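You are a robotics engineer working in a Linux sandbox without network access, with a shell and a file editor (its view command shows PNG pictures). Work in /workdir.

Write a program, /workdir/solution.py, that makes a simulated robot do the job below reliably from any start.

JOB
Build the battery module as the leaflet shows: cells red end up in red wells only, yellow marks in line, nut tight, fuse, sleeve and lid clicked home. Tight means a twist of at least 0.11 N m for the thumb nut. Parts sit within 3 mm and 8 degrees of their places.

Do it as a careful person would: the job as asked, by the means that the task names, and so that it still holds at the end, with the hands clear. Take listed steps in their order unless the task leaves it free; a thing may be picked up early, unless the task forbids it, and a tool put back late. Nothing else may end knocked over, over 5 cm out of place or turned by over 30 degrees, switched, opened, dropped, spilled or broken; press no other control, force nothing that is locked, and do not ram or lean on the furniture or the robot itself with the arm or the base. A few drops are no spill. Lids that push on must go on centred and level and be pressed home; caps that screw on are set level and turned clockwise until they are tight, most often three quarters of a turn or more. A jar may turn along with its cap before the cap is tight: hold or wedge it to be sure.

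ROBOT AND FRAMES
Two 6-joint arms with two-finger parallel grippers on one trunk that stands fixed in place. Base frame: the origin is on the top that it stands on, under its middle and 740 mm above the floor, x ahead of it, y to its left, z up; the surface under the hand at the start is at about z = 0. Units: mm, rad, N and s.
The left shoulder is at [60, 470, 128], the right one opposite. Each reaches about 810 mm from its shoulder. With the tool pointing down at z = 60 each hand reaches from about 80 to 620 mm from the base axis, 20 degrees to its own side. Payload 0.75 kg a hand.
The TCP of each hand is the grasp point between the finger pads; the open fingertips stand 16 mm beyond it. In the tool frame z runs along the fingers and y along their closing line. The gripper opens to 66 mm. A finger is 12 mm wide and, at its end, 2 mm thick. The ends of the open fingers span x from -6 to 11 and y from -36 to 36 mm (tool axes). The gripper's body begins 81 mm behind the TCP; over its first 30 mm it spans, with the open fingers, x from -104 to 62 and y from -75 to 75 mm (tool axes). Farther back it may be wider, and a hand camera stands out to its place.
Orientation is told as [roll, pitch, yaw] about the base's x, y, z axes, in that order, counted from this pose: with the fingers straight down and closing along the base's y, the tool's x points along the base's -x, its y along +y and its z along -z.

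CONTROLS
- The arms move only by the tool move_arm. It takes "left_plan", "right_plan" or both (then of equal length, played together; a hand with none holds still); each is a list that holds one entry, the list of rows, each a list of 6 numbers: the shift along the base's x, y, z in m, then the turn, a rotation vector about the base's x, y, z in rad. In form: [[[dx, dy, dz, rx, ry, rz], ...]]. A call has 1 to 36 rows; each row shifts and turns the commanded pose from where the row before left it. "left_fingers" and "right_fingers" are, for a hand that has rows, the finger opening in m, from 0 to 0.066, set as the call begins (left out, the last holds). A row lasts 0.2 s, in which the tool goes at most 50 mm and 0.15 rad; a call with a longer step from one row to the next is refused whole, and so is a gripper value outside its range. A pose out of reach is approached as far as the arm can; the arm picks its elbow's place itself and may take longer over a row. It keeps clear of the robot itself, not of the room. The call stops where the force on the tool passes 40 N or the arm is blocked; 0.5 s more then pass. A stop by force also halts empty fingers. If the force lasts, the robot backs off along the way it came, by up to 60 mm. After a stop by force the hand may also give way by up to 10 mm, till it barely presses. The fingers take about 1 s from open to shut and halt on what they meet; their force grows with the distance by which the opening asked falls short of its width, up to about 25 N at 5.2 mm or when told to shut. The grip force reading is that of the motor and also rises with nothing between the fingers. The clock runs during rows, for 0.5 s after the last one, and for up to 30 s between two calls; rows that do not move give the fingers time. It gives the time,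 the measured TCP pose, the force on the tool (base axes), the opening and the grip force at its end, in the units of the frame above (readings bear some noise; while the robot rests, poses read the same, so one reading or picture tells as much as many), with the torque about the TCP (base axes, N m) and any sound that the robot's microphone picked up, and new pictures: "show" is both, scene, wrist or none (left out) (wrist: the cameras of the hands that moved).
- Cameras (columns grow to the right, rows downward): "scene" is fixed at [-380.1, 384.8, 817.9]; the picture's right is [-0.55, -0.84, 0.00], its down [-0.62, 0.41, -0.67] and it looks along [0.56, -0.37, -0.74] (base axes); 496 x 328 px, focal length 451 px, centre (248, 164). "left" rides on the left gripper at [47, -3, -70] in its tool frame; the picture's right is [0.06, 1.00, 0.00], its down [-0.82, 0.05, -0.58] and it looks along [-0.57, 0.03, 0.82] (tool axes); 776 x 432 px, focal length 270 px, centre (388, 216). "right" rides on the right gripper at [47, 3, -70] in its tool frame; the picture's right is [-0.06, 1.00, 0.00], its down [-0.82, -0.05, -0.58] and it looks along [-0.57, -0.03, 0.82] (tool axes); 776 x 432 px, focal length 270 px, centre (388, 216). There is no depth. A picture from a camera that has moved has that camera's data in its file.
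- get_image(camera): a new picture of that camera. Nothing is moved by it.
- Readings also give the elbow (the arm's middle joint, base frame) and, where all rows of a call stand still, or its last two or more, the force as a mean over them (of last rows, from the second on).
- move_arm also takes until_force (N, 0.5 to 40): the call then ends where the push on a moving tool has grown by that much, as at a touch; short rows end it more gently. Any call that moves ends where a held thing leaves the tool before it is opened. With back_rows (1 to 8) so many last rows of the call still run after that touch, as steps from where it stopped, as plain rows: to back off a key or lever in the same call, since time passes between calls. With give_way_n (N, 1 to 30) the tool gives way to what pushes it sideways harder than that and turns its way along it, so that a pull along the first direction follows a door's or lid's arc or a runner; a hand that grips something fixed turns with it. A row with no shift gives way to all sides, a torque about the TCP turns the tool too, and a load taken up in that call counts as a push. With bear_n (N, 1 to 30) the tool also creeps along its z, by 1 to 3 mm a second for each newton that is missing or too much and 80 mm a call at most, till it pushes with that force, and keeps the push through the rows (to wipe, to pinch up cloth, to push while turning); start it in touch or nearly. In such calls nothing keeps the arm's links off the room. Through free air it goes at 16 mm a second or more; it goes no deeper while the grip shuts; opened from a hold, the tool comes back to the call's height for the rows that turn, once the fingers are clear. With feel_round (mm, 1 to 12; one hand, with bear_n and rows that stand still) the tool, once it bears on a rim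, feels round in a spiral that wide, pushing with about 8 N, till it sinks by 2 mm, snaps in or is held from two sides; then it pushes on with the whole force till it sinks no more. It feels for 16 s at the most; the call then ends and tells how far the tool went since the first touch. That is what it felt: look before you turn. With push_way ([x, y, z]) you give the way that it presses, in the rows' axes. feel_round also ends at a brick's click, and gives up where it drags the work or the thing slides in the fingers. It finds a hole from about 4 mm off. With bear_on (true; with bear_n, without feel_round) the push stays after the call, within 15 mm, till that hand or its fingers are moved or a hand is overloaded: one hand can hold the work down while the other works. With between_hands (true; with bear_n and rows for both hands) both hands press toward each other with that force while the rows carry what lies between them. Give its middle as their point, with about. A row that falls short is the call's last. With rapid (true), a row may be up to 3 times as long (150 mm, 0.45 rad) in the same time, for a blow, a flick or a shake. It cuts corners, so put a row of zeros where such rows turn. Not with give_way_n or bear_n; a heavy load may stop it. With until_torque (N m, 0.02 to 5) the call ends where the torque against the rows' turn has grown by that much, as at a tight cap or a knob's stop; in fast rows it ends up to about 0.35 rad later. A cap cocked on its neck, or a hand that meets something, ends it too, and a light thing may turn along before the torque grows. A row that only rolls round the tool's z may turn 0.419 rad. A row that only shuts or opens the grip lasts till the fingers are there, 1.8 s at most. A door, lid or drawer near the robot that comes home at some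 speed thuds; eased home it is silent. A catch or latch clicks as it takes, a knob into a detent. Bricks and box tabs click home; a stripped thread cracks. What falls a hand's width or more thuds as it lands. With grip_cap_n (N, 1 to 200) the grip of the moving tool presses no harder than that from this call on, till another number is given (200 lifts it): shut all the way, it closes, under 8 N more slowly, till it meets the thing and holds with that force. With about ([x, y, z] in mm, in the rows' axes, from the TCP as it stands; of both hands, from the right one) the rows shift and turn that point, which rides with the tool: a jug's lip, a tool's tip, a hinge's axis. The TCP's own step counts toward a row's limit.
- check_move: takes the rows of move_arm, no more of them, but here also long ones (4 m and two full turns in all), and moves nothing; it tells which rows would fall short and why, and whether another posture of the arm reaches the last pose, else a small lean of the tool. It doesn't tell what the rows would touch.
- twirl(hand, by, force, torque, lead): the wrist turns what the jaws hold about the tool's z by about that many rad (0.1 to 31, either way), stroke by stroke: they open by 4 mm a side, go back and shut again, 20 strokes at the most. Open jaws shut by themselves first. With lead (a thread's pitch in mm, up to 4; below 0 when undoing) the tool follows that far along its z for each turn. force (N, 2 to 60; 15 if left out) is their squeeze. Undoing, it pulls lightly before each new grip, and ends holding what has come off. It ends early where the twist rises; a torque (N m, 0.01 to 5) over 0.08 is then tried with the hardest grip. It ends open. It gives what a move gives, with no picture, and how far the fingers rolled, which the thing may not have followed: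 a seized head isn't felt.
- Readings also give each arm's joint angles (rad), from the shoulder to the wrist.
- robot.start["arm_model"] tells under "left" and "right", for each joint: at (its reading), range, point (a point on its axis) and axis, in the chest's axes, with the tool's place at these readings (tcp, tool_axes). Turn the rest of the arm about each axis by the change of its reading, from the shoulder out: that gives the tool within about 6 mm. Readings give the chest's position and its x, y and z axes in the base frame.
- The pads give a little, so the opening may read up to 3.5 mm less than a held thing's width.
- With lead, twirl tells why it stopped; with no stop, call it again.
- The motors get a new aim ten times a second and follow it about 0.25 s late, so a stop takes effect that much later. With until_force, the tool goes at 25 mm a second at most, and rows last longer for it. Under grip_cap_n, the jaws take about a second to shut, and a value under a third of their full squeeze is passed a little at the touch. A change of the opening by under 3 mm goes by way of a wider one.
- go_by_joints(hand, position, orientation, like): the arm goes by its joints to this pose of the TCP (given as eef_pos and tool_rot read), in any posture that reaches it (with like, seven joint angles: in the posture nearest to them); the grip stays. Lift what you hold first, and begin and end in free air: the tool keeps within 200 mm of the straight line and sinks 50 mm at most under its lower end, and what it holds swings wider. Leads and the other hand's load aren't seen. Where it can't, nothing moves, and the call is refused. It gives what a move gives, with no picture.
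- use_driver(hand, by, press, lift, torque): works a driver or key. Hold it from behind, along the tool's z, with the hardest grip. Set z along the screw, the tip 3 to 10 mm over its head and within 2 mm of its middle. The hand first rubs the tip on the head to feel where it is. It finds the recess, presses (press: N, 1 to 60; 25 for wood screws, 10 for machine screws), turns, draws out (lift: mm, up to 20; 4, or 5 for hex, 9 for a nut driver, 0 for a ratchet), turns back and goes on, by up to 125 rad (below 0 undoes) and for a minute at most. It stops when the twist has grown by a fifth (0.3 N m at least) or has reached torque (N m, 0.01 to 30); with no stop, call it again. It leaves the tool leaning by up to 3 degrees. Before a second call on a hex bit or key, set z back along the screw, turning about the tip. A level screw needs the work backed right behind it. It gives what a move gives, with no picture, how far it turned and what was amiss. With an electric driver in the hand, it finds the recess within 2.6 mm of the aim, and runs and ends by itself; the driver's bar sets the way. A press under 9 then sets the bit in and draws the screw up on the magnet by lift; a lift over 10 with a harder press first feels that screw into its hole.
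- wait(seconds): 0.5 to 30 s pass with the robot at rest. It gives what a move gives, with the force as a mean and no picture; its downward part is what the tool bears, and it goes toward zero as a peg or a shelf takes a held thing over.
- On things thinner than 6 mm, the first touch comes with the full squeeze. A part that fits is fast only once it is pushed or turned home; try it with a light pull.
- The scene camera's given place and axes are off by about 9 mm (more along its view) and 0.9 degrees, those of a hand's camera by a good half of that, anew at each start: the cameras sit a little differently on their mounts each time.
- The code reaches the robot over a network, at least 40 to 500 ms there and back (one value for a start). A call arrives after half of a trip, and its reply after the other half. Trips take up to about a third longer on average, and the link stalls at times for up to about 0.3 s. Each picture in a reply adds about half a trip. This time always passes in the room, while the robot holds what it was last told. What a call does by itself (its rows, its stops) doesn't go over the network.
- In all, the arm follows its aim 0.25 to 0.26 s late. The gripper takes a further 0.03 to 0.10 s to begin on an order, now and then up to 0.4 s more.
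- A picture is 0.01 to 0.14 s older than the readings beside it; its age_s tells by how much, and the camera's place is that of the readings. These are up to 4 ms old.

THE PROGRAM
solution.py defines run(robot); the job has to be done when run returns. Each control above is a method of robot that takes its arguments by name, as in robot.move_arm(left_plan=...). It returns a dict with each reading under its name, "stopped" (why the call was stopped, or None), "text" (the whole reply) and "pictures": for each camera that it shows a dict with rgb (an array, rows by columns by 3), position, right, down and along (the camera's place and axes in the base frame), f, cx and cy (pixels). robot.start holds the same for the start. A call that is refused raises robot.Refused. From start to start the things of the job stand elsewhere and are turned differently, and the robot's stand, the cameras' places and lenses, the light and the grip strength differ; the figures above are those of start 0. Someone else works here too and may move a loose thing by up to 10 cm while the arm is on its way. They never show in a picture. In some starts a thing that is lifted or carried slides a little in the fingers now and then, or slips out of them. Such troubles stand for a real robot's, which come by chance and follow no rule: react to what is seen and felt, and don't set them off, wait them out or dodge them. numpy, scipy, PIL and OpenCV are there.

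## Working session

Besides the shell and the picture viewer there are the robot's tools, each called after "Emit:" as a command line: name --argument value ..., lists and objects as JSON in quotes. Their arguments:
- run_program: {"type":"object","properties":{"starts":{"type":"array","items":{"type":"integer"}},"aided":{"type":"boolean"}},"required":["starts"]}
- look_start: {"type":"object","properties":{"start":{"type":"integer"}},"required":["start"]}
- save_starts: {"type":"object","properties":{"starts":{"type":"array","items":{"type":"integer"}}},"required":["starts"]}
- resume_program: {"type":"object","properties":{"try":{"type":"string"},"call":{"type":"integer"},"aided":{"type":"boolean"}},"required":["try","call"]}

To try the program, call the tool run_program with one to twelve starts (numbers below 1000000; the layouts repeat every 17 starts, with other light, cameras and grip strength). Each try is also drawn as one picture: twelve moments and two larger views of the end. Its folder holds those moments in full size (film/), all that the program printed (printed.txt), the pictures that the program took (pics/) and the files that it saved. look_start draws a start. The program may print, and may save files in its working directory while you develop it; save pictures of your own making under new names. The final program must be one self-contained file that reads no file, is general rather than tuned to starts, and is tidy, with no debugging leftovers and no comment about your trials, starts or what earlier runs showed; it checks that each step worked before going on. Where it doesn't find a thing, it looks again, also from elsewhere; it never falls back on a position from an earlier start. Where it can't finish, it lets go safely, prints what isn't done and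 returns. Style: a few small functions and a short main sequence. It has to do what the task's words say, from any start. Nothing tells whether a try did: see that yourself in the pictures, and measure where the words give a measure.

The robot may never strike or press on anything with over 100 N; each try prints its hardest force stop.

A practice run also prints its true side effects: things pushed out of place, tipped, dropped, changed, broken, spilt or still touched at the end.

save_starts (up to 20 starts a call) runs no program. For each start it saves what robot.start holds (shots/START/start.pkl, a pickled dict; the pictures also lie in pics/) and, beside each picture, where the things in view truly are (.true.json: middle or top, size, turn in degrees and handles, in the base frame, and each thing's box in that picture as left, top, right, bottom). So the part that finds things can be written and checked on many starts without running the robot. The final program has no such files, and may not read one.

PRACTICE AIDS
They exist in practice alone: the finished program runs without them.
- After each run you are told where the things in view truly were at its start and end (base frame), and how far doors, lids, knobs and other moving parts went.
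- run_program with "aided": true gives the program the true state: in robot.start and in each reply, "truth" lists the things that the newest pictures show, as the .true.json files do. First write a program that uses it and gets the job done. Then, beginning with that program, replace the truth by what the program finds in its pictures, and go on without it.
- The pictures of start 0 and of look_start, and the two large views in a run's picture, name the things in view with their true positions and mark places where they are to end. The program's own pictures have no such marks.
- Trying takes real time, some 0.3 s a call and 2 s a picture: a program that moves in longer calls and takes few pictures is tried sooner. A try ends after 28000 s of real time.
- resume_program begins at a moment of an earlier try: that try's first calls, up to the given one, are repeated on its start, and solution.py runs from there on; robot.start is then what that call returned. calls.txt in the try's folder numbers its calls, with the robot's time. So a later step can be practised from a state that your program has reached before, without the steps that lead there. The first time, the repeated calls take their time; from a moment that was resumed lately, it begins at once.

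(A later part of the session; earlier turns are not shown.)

View /workdir/tmp/scenes0.png

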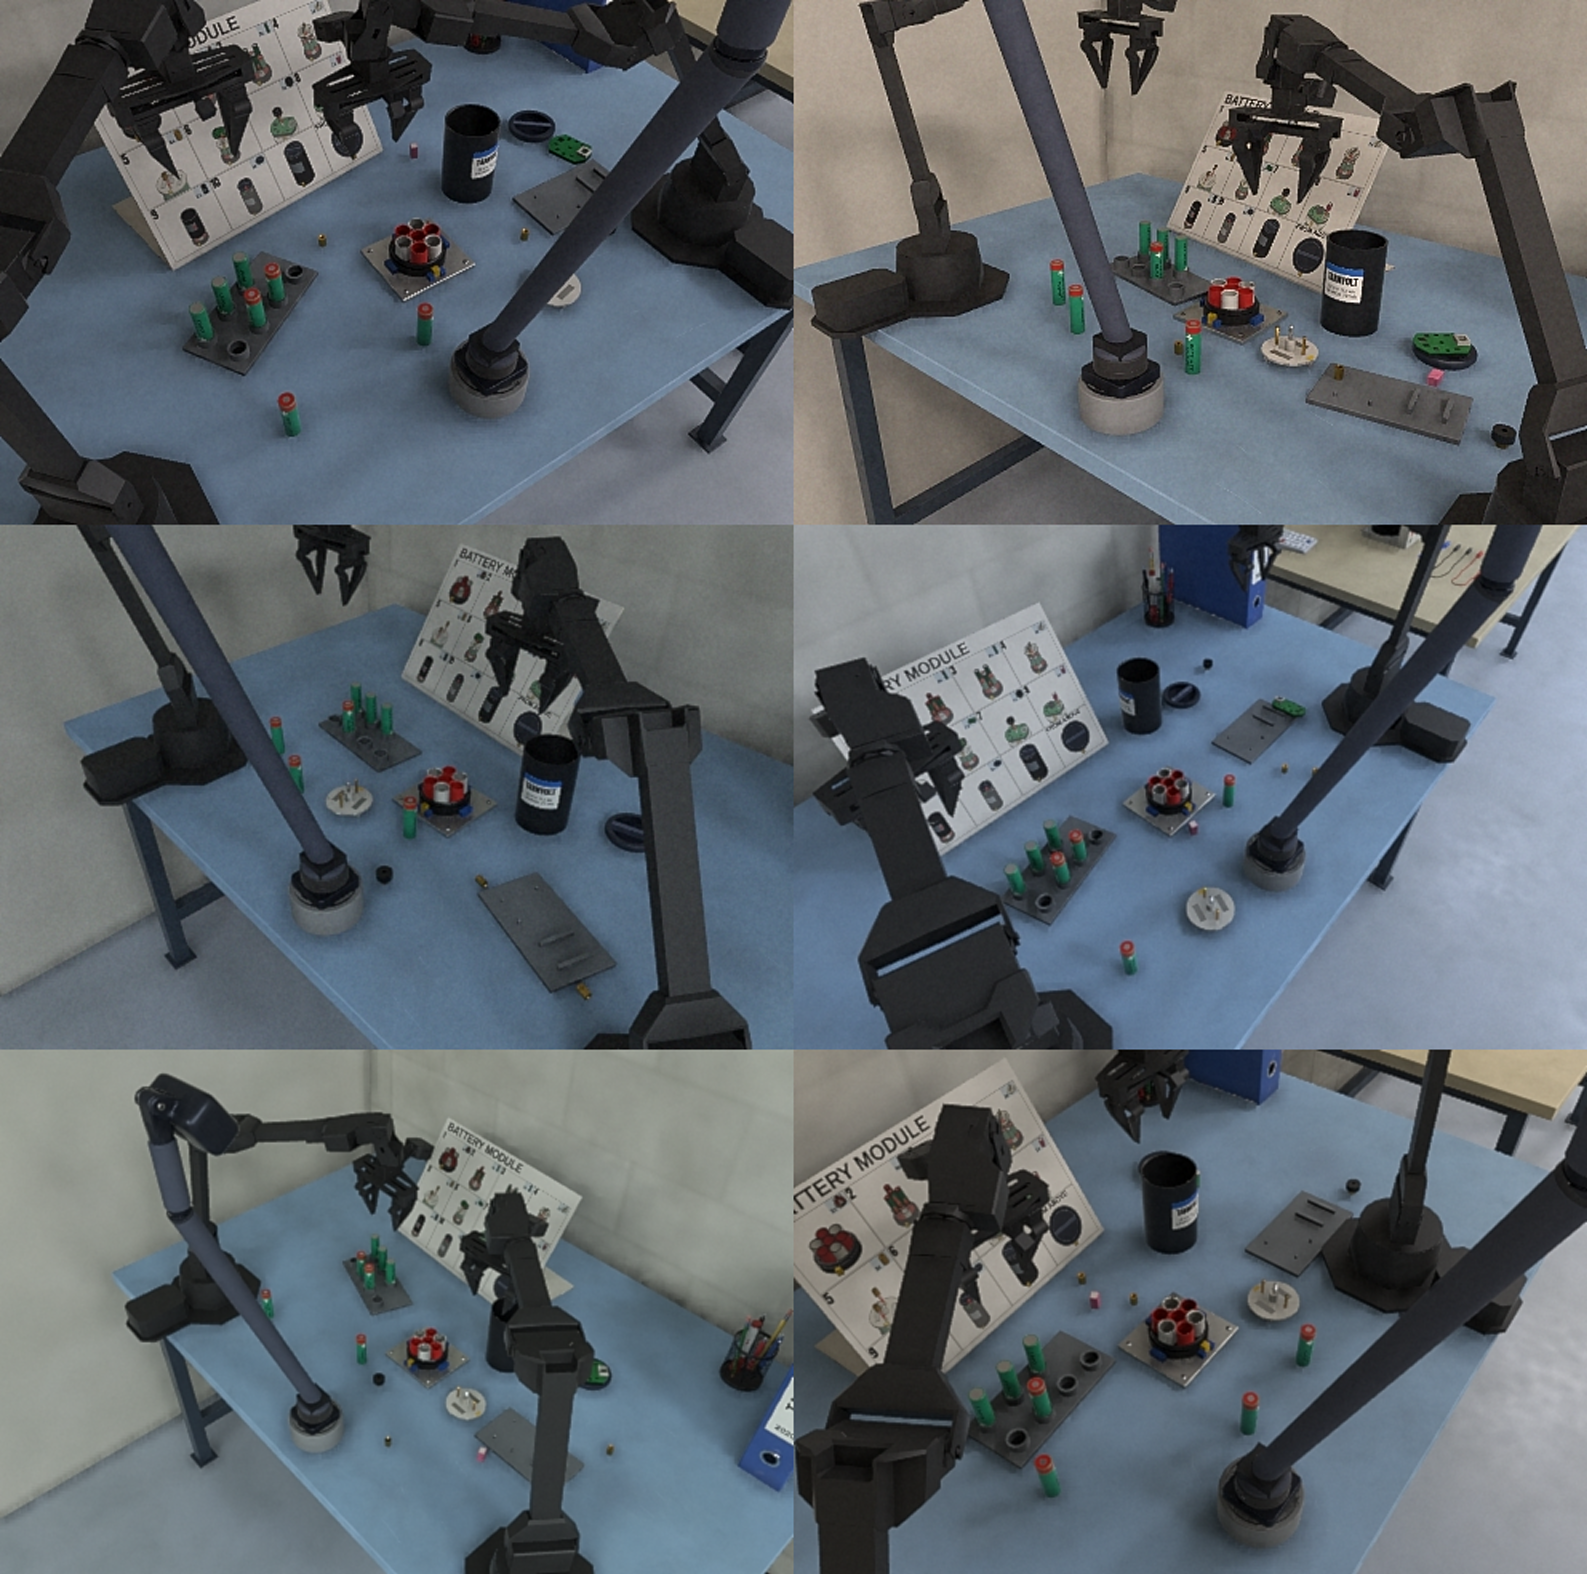

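View /workdir/tmp/scenes1.png

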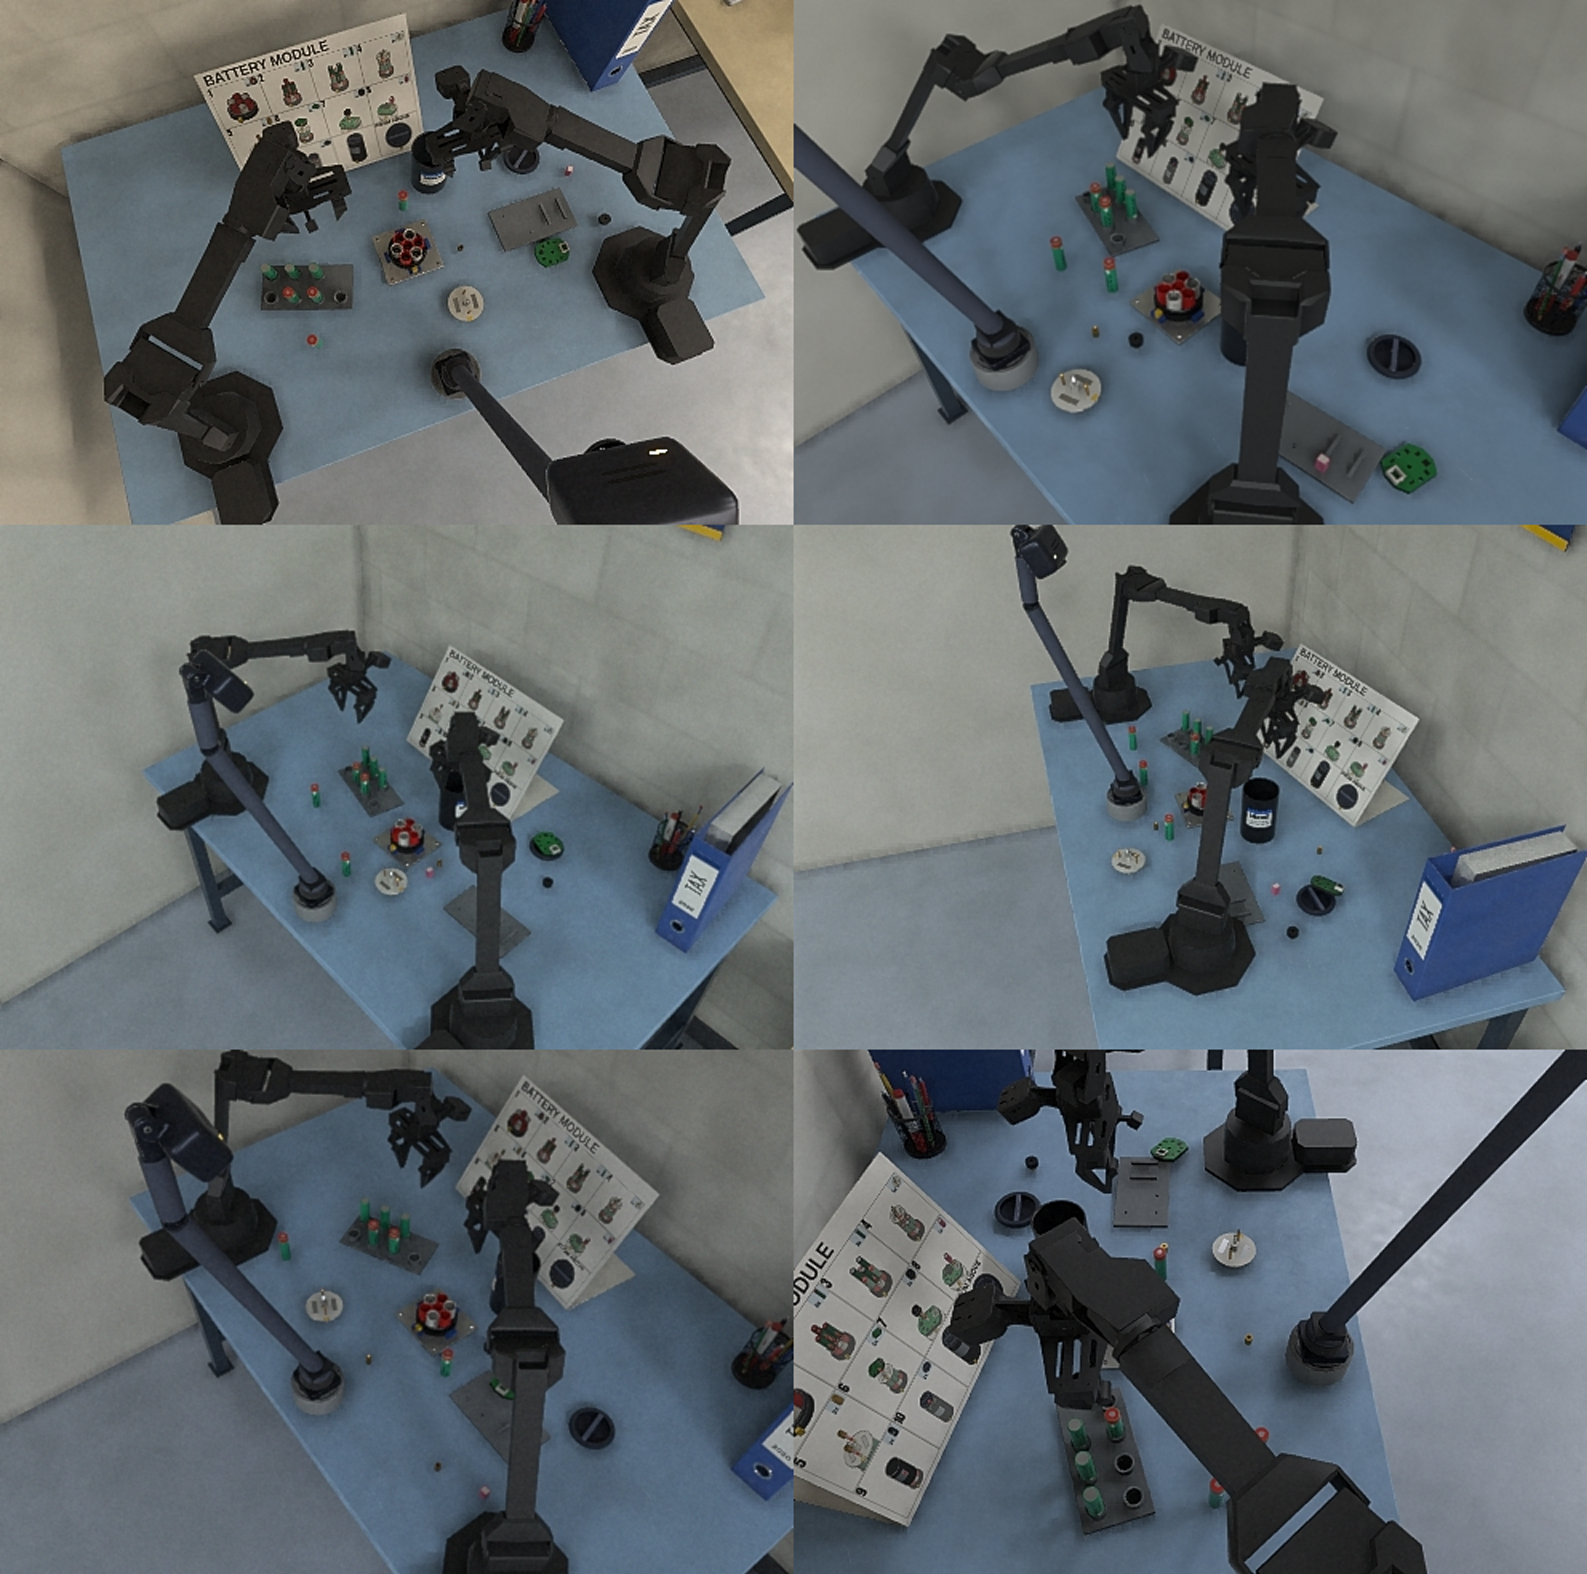

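View /workdir/tmp/scenes2.png

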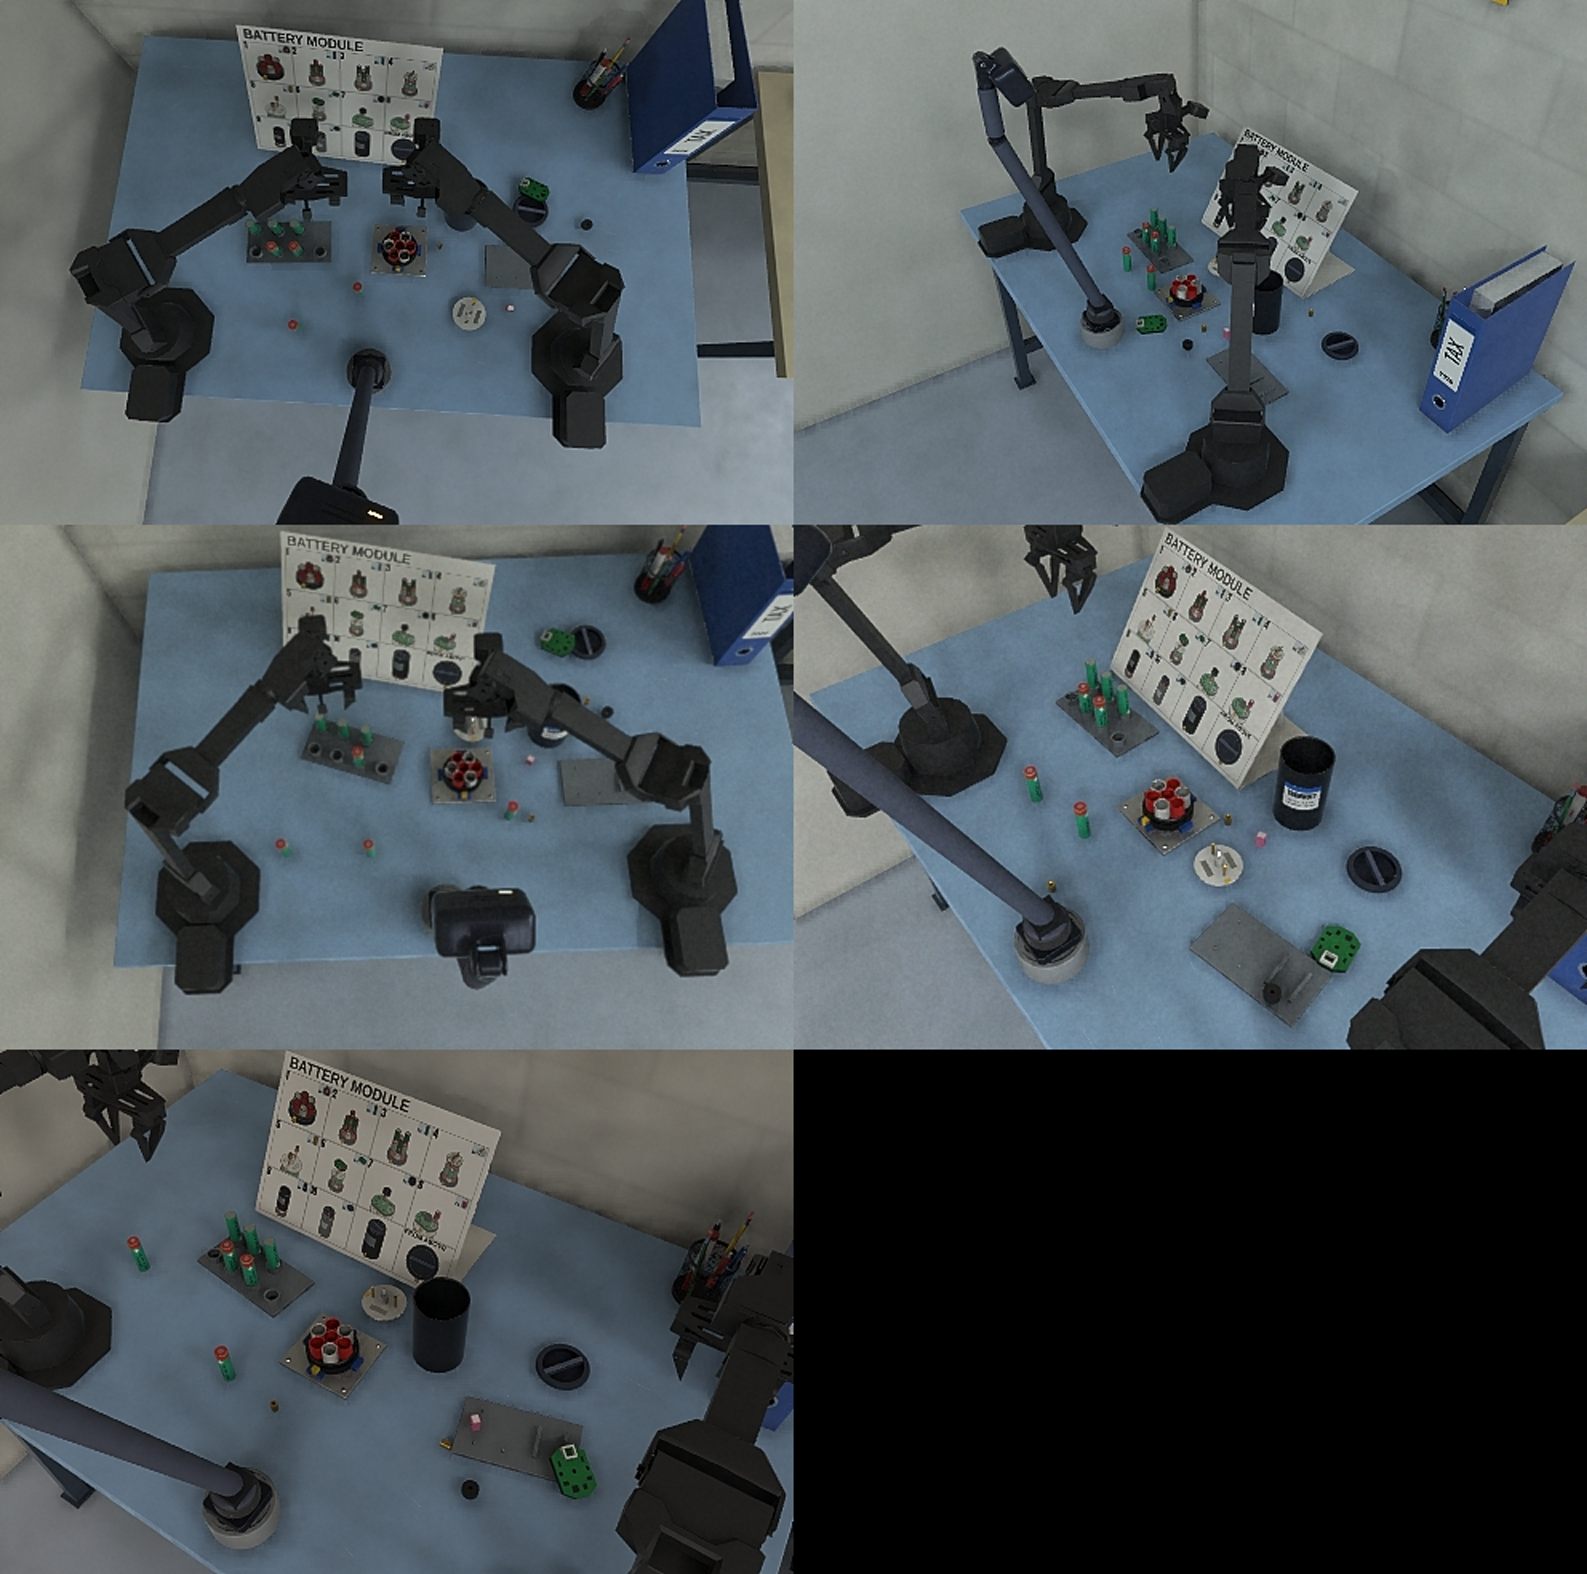

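```bash
cd /workdir; cat > dev/lib0.py <<'E'
import numpy as np, cv2, pickle, time
from scipy.spatial.transform import Rotation as Rot
DOWN = np.diag([-1.0, 1.0, -1.0])
def tool_R(rpy): return Rot.from_euler('xyz', rpy).as_matrix() @ DOWN
LOG=[]
class Arm:
    def __init__(s, robot, hand):
        s.robot=robot; s.hand=hand; s.take(robot.start)
        s.cp=s.p.copy(); s.cR=s.R.copy()
    def take(s,r):
        s.r=r; h=s.hand
        s.p=np.array(r[h+'_eef_pos'],float); s.R=tool_R(r[h+'_tool_rot']); s.f=np.array(r[h+'_wrist_force']); s.w=r[h+'_gripper_width']; s.q=np.array(r[h+'_joint angles'])
        LOG.append(r)
        return r
    def rows(s,rows,fingers=None,**kw):
        a={s.hand+'_plan':[[list(map(float,r)) for r in rows]]}
        if fingers is not None: a[s.hand+'_fingers']=fingers/1000
        return s.take(s.robot.move_arm(**a,**kw))
    def by(s,d,rv=(0,0,0),step=40,hold=0,**kw):
        d=np.array(d,float); rv=np.array(rv,float)
        n=int(max(1,np.ceil(np.linalg.norm(d)/step),np.ceil(np.linalg.norm(rv)/0.13)))
        s.cp=s.cp+d; s.cR=Rot.from_rotvec(rv).as_matrix()@s.cR
        return s.rows([list(d/n/1000)+list(rv/n)]*n+[[0]*6]*hold,**kw)
    def to(s,p,R=None,**kw):
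        R=s.cR if R is None else R
        return s.by(np.array(p)-s.cp,Rot.from_matrix(R@s.cR.T).as_rotvec(),**kw)
    def say(s,tag=''):
        print(tag,'cmd',s.cp.round(1),'err',(s.p-s.cp).round(1),'rot',np.degrees(Rot.from_matrix(s.R@s.cR.T).as_rotvec()).round(2),'f',s.f,'w',s.w,'t',s.r['clock'],s.r['stopped'])
def dump(): pickle.dump(LOG,open('log.pkl','wb'))
E
cat dev/lib0.py > solution.py; cat >> solution.py <<'E'
def run(robot):
    print([k for k in dir(robot) if not k.startswith('_')])
    L=Arm(robot,'left'); R=Arm(robot,'right')
    R.to([300,-400,300]); R.say()
    for i in range(3):
        L.by([0,0,0]); L.say('zero')
    for i in range(3):
        L.by([0,0,1]); L.say('up1')
    print(L.r['text']); print(L.r.keys())
    for y in (200,110,20,-70):
        for x,z in ((470,290),(440,210),(415,160)):
            if y<0 and z<200: continue
            L.to([x,y,z],tool_R([0,-0.75,0]),show='wrist',hold=1); L.say()
        L.to([430,y,290])
    print(L.r['text']); print(L.r.keys()); print(L.r.get('truth'))
    print(robot.check_move(left_plan=[[[0,-0.5,0,0,0,0]]]))
    dump()
E
```

```text
(no output)
```

Emit:
run_program --starts '[13]' --aided true

```text
start 13: the program ran to its end; ended at 28 s after 23 calls; force stops 0; side effects: none; picture: runs/003_start13/film.png
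truly, at the start (base frame, mm): battery cell middle [163.0, 184.0, 35.0], turned -26.0 degrees; battery cell middle [255.0, 244.0, 43.0], turned -91.0 degrees; battery cell middle [308.0, 293.0, 43.0], turned -91.0 degrees; battery cell middle [255.0, 194.0, 43.0], turned -91.0 degrees; battery cell middle [307.0, 194.0, 43.0], turned -91.0 degrees; battery cell middle [181.0, 83.0, 35.0], turned 172.0 degrees; battery cell middle [307.0, 243.0, 43.0], turned -91.0 degrees; link plate middle [374.0, 47.0, 25.0], turned -163.0 degrees; control board middle [112.0, -37.0, 8.0], turned 156.0 degrees; thumb nut middle [145.0, -151.0, 10.0], turned 55.0 degrees; pink fuse middle [244.0, -167.0, 12.0], turned -170.0 degrees; module sleeve middle [343.0, -171.0, 68.0], turned -108.0 degrees; module lid middle [445.0, -338.0, 8.0], turned -12.0 degrees; module foot middle [231.0, 0.0, 31.0], turned -90.0 degrees; cell board middle [281.0, 219.0, 11.0], turned -91.0 degrees; leaflet middle [556.0, 60.0, 133.0], turned -85.0 degrees
truly, at the end (base frame, mm): battery cell middle [163.0, 184.0, 35.0], turned -26.0 degrees; battery cell middle [255.0, 244.0, 43.0], turned -91.0 degrees; battery cell middle [308.0, 293.0, 43.0], turned -91.0 degrees; battery cell middle [255.0, 194.0, 43.0], turned -91.0 degrees; battery cell middle [307.0, 194.0, 43.0], turned -91.0 degrees; battery cell middle [181.0, 83.0, 35.0], turned 172.0 degrees; battery cell middle [307.0, 243.0, 43.0], turned -91.0 degrees; link plate middle [374.0, 47.0, 25.0], turned -163.0 degrees; control board middle [112.0, -37.0, 8.0], turned 156.0 degrees; thumb nut middle [145.0, -151.0, 10.0], turned 55.0 degrees; pink fuse middle [244.0, -167.0, 12.0], turned -170.0 degrees; module sleeve middle [343.0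, -171.0, 68.0], turned -108.0 degrees; module lid middle [445.0, -338.0, 8.0], turned -12.0 degrees; leaflet middle [556.0, 60.0, 133.0], turned -85.0 degrees; module foot middle [231.0, 0.0, 31.0], turned -90.0 degrees; parts board middle [210.0, -295.0, 8.0], turned -90.0 degrees
 1 (row 1: the arm is stretched; short by 480.0 mm and 0.0 rad; no clear posture reaches the last pose from here)', 'left hand would fall short': 'row 1 (row 1: the arm is stretched; short by 480.0 mm and 0.0 rad; no clear posture reaches the last pose from here)', 'truth': [{'name': 'battery cell', 'centre': [163.0, 184.0, 35.0], 'size': [21.0, 21.0, 70.0], 'yaw': -26.0, 'tilt': 0, 'foot_top_z': [0.0, 70.0]}, {'name': 'battery cell', 'centre': [255.0, 244.0, 43.0], 'size': [21.0, 21.0, 70.0], 'yaw': -91.0, 'tilt': 0, 'foot_top_z': [8.0, 78.0]}, {'name': 'battery cell', 'centre': [308.0, 293.0, 43.0], 'size': [21.0, 21.0, 70.0], 'yaw': -91.0, 'tilt': 180, 'foot_top_z': [8.0, 78.0]}, {'name': 'battery cell', 'centre': [255.0, 194.0, 43.0], 'size': [21.0, 21.0, 70.0], 'yaw': -91.0, 'tilt': 0, 'foot_top_z': [8.0, 78.0]}, {'name': 'battery cell', 'centre': [307.0, 194.0, 43.0], 'size': [21.0, 21.0, 70.0], 'yaw': -91.0, 'tilt': 180, 'foot_top_z': [8.0, 78.0]}, {'name': 'battery cell', 'centre': [181.0, 83.0, 35.0], 'size': [21.0, 21.0, 70.0], 'yaw': 172.0, 'tilt': 0, 'foot_top_z': [0.0, 70.0]}, {'name': 'battery cell', 'centre': [307.0, 243.0, 43.0], 'size': [21.0, 21.0, 70.0], 'yaw': -91.0, 'tilt': 180, 'foot_top_z': [8.0, 78.0]}, {'name': 'link plate', 'centre': [374.0, 47.0, 25.0], 'size': [76.0, 76.0, 50.0], 'yaw': -163.0, 'tilt': 0, 'foot_top_z': [0.0, 50.0]}, {'name': 'control board', 'centre': [112.0, -37.0, 8.0], 'size': [74.0, 55.0, 15.0], 'yaw': 156.0, 'tilt': 0, 'foot_top_z': [0.0, 15.0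]}, {'name': 'thumb nut', 'centre': [145.0, -151.0, 10.0], 'size': [25.0, 25.0, 20.0], 'yaw': 55.0, 'tilt': 0, 'foot_top_z': [0.0, 20.0]}, {'name': 'pink fuse', 'centre': [244.0, -167.0, 12.0], 'size': [12.0, 14.0, 24.0], 'yaw': -170.0, 'tilt': 0, 'foot_top_z': [0.0, 24.0]}, {'name': 'module sleeve', 'centre': [343.0, -171.0, 68.0], 'size': [86.0, 86.0, 135.0], 'yaw': -108.0, 'tilt': 0, 'foot_top_z': [0.0, 135.0]}, {'name': 'module lid', 'centre': [445.0, -338.0, 8.0], 'size': [86.0, 86.0, 15.0], 'yaw': -12.0, 'tilt': 0, 'foot_top_z': [0.0, 15.0]}, {'name': 'leaflet', 'centre': [556.0, 60.0, 133.0], 'size': [420.0, 193.0, 265.0], 'yaw': -85.0, 'tilt': 0, 'foot_top_z': [0.0, 265.0]}, {'name': 'module foot', 'centre': [231.0, 0.0, 31.0], 'size': [86.0, 94.0, 45.0], 'yaw': -90.0, 'tilt': 0, 'foot_top_z': [8.0, 53.0]}, {'name': 'parts board', 'centre': [210.0, -295.0, 8.0], 'size': [180.0, 100.0, 16.0], 'yaw': -90.0, 'tilt': 0, 'foot_top_z': [0.0, 16.0]}], 'pictures': {}}
```

```bash
cd /workdir/runs/003_start13; ls . pics film; cut -c1-400 printed.txt; head -c 1500 calls.txt
```

```text
.:
calls.txt
film
film.png
log.pkl
pics
printed.txt
solution.py

film:
00_0s.png
01_6s.png
02_6s.png
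03_11s.png
04_11s.png
05_16s.png
06_16s.png
07_22s.png
08_22s.png
09_27s.png
10_27s.png
11_28s.png

pics:
000_left.json
000_left.png
000_right.json
000_right.png
000_scene.json
000_scene.png
009_left.json
009_left.png
010_left.json
010_left.png
012_left.json
012_left.png
014_left.json
014_left.png
015_left.json
015_left.png
017_left.json
017_left.png
019_left.json
019_left.png
020_left.json
020_left.png
022_left.json
022_left.png
024_left.json
024_left.png
025_left.json
025_left.png
['Refused', 'start']
 cmd [ 300. -400.  300.] err [1.9 2.2 6.5] rot [ 1.09 -0.11 -0.01] f [5.8 2.2 4.7] w 65.9 t 2.4 None
zero cmd [297.1 192.3 286.4] err [-0.3  0.2  0.1] rot [0. 0. 0.] f [-1.8  1.7 -1.1] w 65.9 t 3.2 None
zero cmd [297.1 192.3 286.4] err [-0.3  0.2  0.2] rot [0. 0. 0.] f [-1.6  1.2 -1.2] w 65.9 t 4.0 None
zero cmd [297.1 192.3 286.4] err [-0.3  0.2  0.2] rot [0. 0. 0.] f [-1.2  0.3 -1.6] w 65.9 t 4.7 None
up1 cmd [297.1 192.3 287.4] err [-0.3  0.6 -0.5] rot [0.06 0.17 0.06] f [-3.2  4.7 -4.7] w 65.9 t 5.5 None
up1 cmd [297.1 192.3 288.4] err [-0.3  0.6 -1.4] rot [0.06 0.17 0.06] f [-4.5  3.1 -4.8] w 65.9 t 6.3 None
up1 cmd [297.1 192.3 289.4] err [-0.8  0.7 -1.1] rot [0.06 0.11 0.06] f [-5.   5.3 -5.6] w 65.9 t 7.1 None
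clock: 7.1
left_eef_pos: [296.3, 193.0, 288.3]
left_tool_rot: [0.017, 0.016, -0.003]
left_wrist_force: [-5.0, 5.3, -5.6]
left_ft_torque: [-0.05, -0.13, 0.05]
left_gripper_width: 65.9
left_gripper_force: 0.0
left_joint angles: [0.862, 0.054, 0.0, 1.302, 0.002, 1.808, 0.86]
left_elbow: [109.1, 412.1, 424.1]
right_eef_pos: [301.2, -398.2, 306.0]
right_tool_rot: [0.0, 0.014, 0.008]
right_wrist_force: [4.9, 2.6, 3.1]
right_ft_torque: [0.08, -0.08, -0.08]
right_gripper_width: 65.9
right_gripper_force: 0.0
right_joint angles: [0.286, -0.314, 0.0, 1.637, 0.003, 1.834, 0.279]
right_elbow: [25.0, -480.1, 431.9]
left joints allow a turn about the tool's z of: [3.84, -2.094]
chest position: [0.2, 0.1, 128.0]
chest axes: [[1.0, 0.0, 0.0], [0.0, 1.0, 0.0], [0.0, 0.0, 1.0]]
dict_keys(['stopped', 'text', 'clock', 'left_eef_pos', 'left_tool_rot', 'left_wrist_force', 'left_ft_torque', 'left_gripper_width', 'left_gripper_force', 'left_joint angles', 'left_elbow', 'right_eef_pos', 'right_tool_rot', 'right_wrist_force', 'right_ft_torque', 'right_gripper_width', 'right_gripper_force', 'right_joint angles', 'right_elbow', "left joints allow a turn about the tool's z of", 'ch
 cmd [470. 200. 290.] err [-2.  -0.7  1.9] rot [-0.29  0.17 -0.85] f [-0.3 -0.1  4.3] w 65.9 t 9.1 None
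 cmd [440. 200. 210.] err [ 0.9  2.6 -5.8] rot [ 0.51  0.74 -0.22] f [ 7.8 -6.   2. ] w 65.9 t 10.6 None
 cmd [415. 200. 160.] err [ 0.9  3.5 -3.6] rot [ 0.42  0.57 -0.3 ] f [ 5.4 -5.7  0.2] w 65.9 t 11.8 None
 cmd [470. 110. 290.] err [ 0.3  2.8 -4.8] rot [ 0.21  0.34 -0.32] f [-7.3 10.4 -5.3] w 65.9 t 14.6 None
 cmd [440. 110. 210.] err [  1.2   0.3 -10.8] rot [ 0.98  0.79 -0.43] f [ 7.2 -9.4  0.6] w 65.9 t 16.0 None
 cmd [415. 110. 160.] err [-0.1  1.7 -9.5] rot [ 0.98  0.68 -0.31] f [ 6.2 -9.5 -0.2] w 65.9 t 17.2 None
 cmd [470.  20. 290.] err [ 0.9  2.9 -6.3] rot [ 0.29  0.17 -0.36] f [-2.7  4.6 -0.2] w 65.9 t 20.3 None
 cmd [440.  20. 210.] err [ -0.5   2.9 -17. ] rot [ 1.41  0.95 -0.56] f [  9.4 -14.5   2.5] w 65.9 t 21.8 None
 cmd [415.  20. 160.] err [ -1.8   4.  -14.7] rot [ 1.32  0.78 -0.63] f [  5.6 -13.6   0.1] w 65.9 t 23.0 None
 cmd [470. -70. 290.] err [-32.4  72.3  -7.6] rot [ 0.21 -0.   -0.49] f [-3.3  6.4 -1. ] w 65.9 t 25.4 None
 cmd [440. -70. 210.] err [-32.2  73.3 -18.1] rot [ 1.31  0.55 -0.4 ] f [  7.8 -15.5   2.5] w 65.9 t 27.0 None
clock: 28.2
left_eef_pos: [397.8, 5.8, 283.1]
left_tool_rot: [0.007, -0.754, -0.008]
left_wrist_force: [-6.2, 15.0, -6.4]
left_ft_torque: [-0.03, -0.11, 0.06]
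left_gripper_width: 65.9
left_gripper_force: 0.1
left_joint angles: [1.162, 0.604, 0.0, 0.67, -0.681, 1.527, 1.066]
left_elbow: [147.1, 269.0, 340.9]
right_eef_pos: [300.3, -399.0, 305.5]
right_tool_rot: [-0.002, 0.016, 0.007]
right_wrist_force: [2.3, 1.0, 1.1]
right_ft_torque: [0.03, -0.04, -0.06]
right_gripper_width: 65.9
right_gripper_force: 0.1
right_joint angles: [0.284, -0.318, 0.0, 1.641, 0.003, 1.834, 0.278]
right_elbow: [23.9, -480.1, 431.8]
left joints allow a turn about the tool's z of: [4.014, -1.92]
chest position: [0.2, 0.1, 128.0]
chest axes: [[1.0, 0.0, 0.0], [0.0, 1.0, 0.0], [0.0, 0.0, 1.0]]
dict_keys(['stopped', 'text', 'clock', 'left_eef_pos', 'left_tool_rot', 'left_wrist_force', 'left_ft_torque', 'left_gripper_width', 'left_gripper_force', 'left_joint angles', 'left_elbow', 'right_eef_pos', 'right_tool_rot', 'right_wrist_force', 'right_ft_torque', 'right_gripper_width', 'right_gripper_force', 'right_joint angles', 'right_elbow', "left joints allow a turn about the tool's z of", 'ch
[{'name': 'battery cell', 'centre': [163.0, 184.0, 35.0], 'size': [21.0, 21.0, 70.0], 'yaw': -26.0, 'tilt': 0, 'foot_top_z': [0.0, 70.0]}, {'name': 'battery cell', 'centre': [255.0, 244.0, 43.0], 'size': [21.0, 21.0, 70.0], 'yaw': -91.0, 'tilt': 0, 'foot_top_z': [8.0, 78.0]}, {'name': 'battery cell', 'centre': [308.0, 293.0, 43.0], 'size': [21.0, 21.0, 70.0], 'yaw': -91.0, 'tilt': 180, 'foot_top_z
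{'stopped': None, 'text': 'left hand would fall short: row 1 (row 1: the arm is stretched; short by 480.0 mm and 0.0 rad; no clear posture reaches the last pose from here)', 'left hand would fall short': 'row 1 (row 1: the arm is stretched; short by 480.0 mm and 0.0 rad; no clear posture reaches the last pose from here)', 'truth': [{'name': 'battery cell', 'centre': [163.0, 184.0, 35.0], 'size': [
1 2.4 s move_arm
2 3.2 s move_arm
3 4.0 s move_arm
4 4.7 s move_arm
5 5.5 s move_arm
6 6.3 s move_arm
7 7.1 s move_arm
8 9.1 s move_arm
9 10.6 s move_arm
10 11.8 s move_arm
11 13.2 s move_arm
12 14.6 s move_arm
13 16.0 s move_arm
14 17.2 s move_arm
15 18.8 s move_arm
16 20.3 s move_arm
17 21.8 s move_arm
18 23.0 s move_arm
19 24.4 s move_arm
20 25.4 s move_arm
21 27.0 s move_arm
22 28.2 s move_arm
23 28.3 s check_move
```

```bash
cd /workdir; cat > dev/mont.py <<'E'
import sys,cv2,numpy as np
# usage: mont.py out cols scale rot180 files...
out,cols,scale,rot=sys.argv[1],int(sys.argv[2]),float(sys.argv[3]),int(sys.argv[4])
ims=[]
for f in sys.argv[5:]:
    crop=None
    if ':' in f:
        f,c=f.split(':'); crop=list(map(int,c.split(',')))
    im=cv2.imread(f)
    if crop: im=im[crop[1]:crop[3],crop[0]:crop[2]]
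    if rot: im=im[::-1,::-1]
    im=cv2.resize(im,None,fx=scale,fy=scale,interpolation=cv2.INTER_CUBIC if scale>1 else cv2.INTER_AREA)
    cv2.putText(im,f.split('/')[-1][:-4],(3,12),0,0.45,(0,255,255),1)
    ims.append(im)
h=max(i.shape[0] for i in ims); w=max(i.shape[1] for i in ims)
ims=[np.pad(i,((0,h-i.shape[0]),(0,w-i.shape[1]),(0,0))) for i in ims]
while len(ims)%cols: ims.append(ims[0]*0)
cv2.imwrite(out,np.vstack([np.hstack(ims[i:i+cols]) for i in range(0,len(ims),cols)]))
E
cd runs/003_start13/pics; python3 /workdir/dev/mont.py /workdir/tmp/a.png 2 1 1 009_left.png 010_left.png 014_left.png 015_left.png 017_left.png 019_left.png 020_left.png 022_left.png
```

```text
(no output)
```

View /workdir/tmp/a.png

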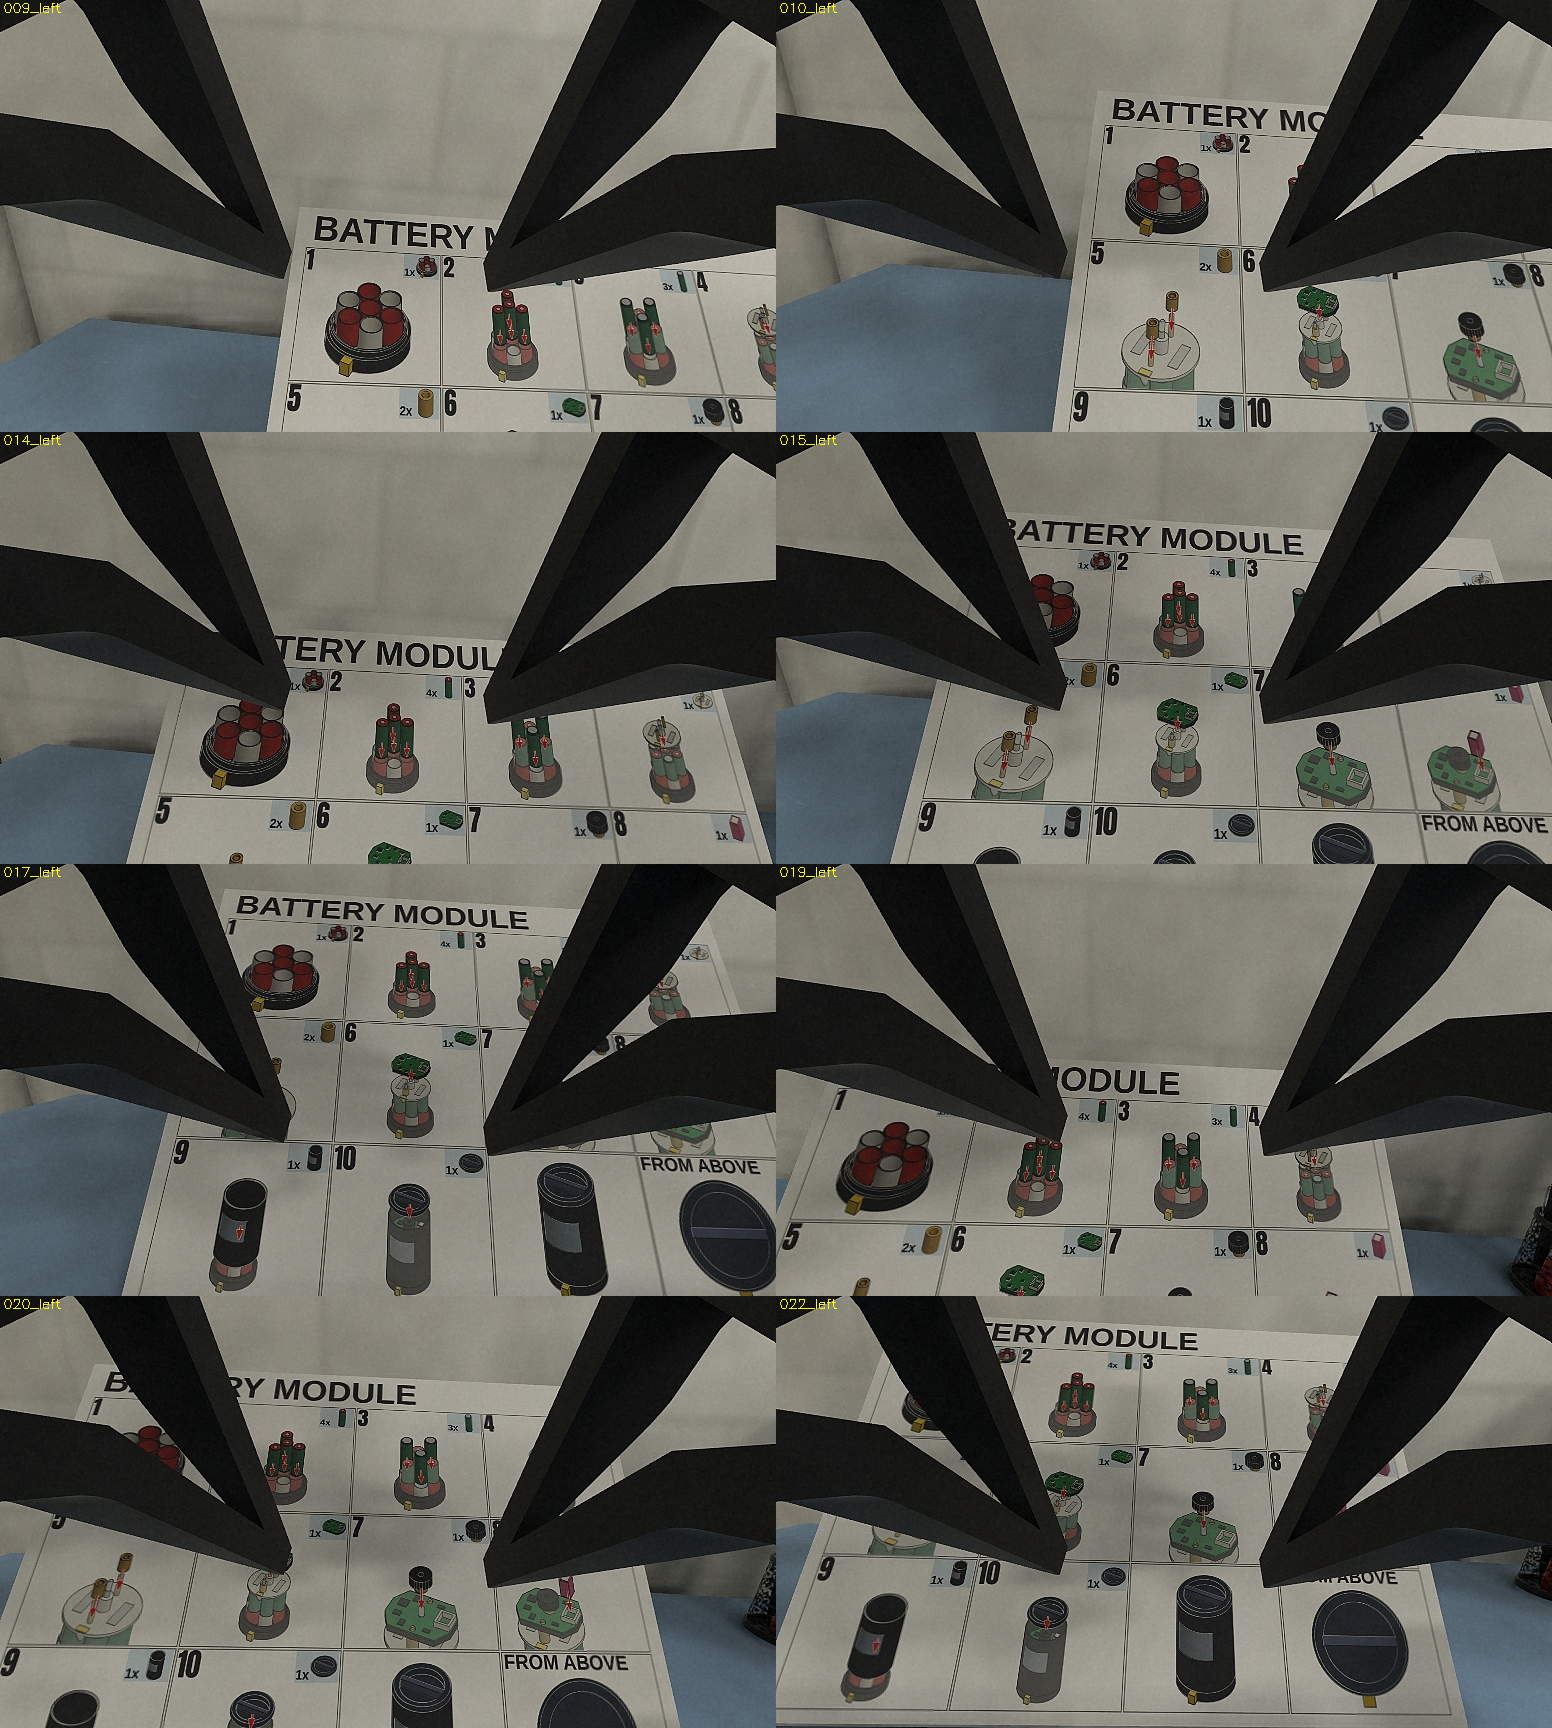

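```bash
cd /workdir/runs/003_start13/pics; python3 - <<'E'
import cv2,numpy as np
def c(f,x,y,w=130,h=130):
    im=cv2.imread(f)[::-1,::-1]; im=np.pad(im,((0,50),(0,50),(0,0)))[y:y+h,x:x+w]
    return cv2.resize(np.clip(im*1.5,0,255).astype(np.uint8),(480,480),interpolation=cv2.INTER_CUBIC)
a=[c('014_left.png',605,260),c('010_left.png',320,270),c('010_left.png',480,270),c('020_left.png',355,240),c('020_left.png',485,240),c('022_left.png',365,275,140,140)]
cv2.imwrite('/workdir/tmp/a.png',np.vstack([np.hstack(a[:3]),np.hstack(a[3:])]))
E
```

```text
(no output)
```

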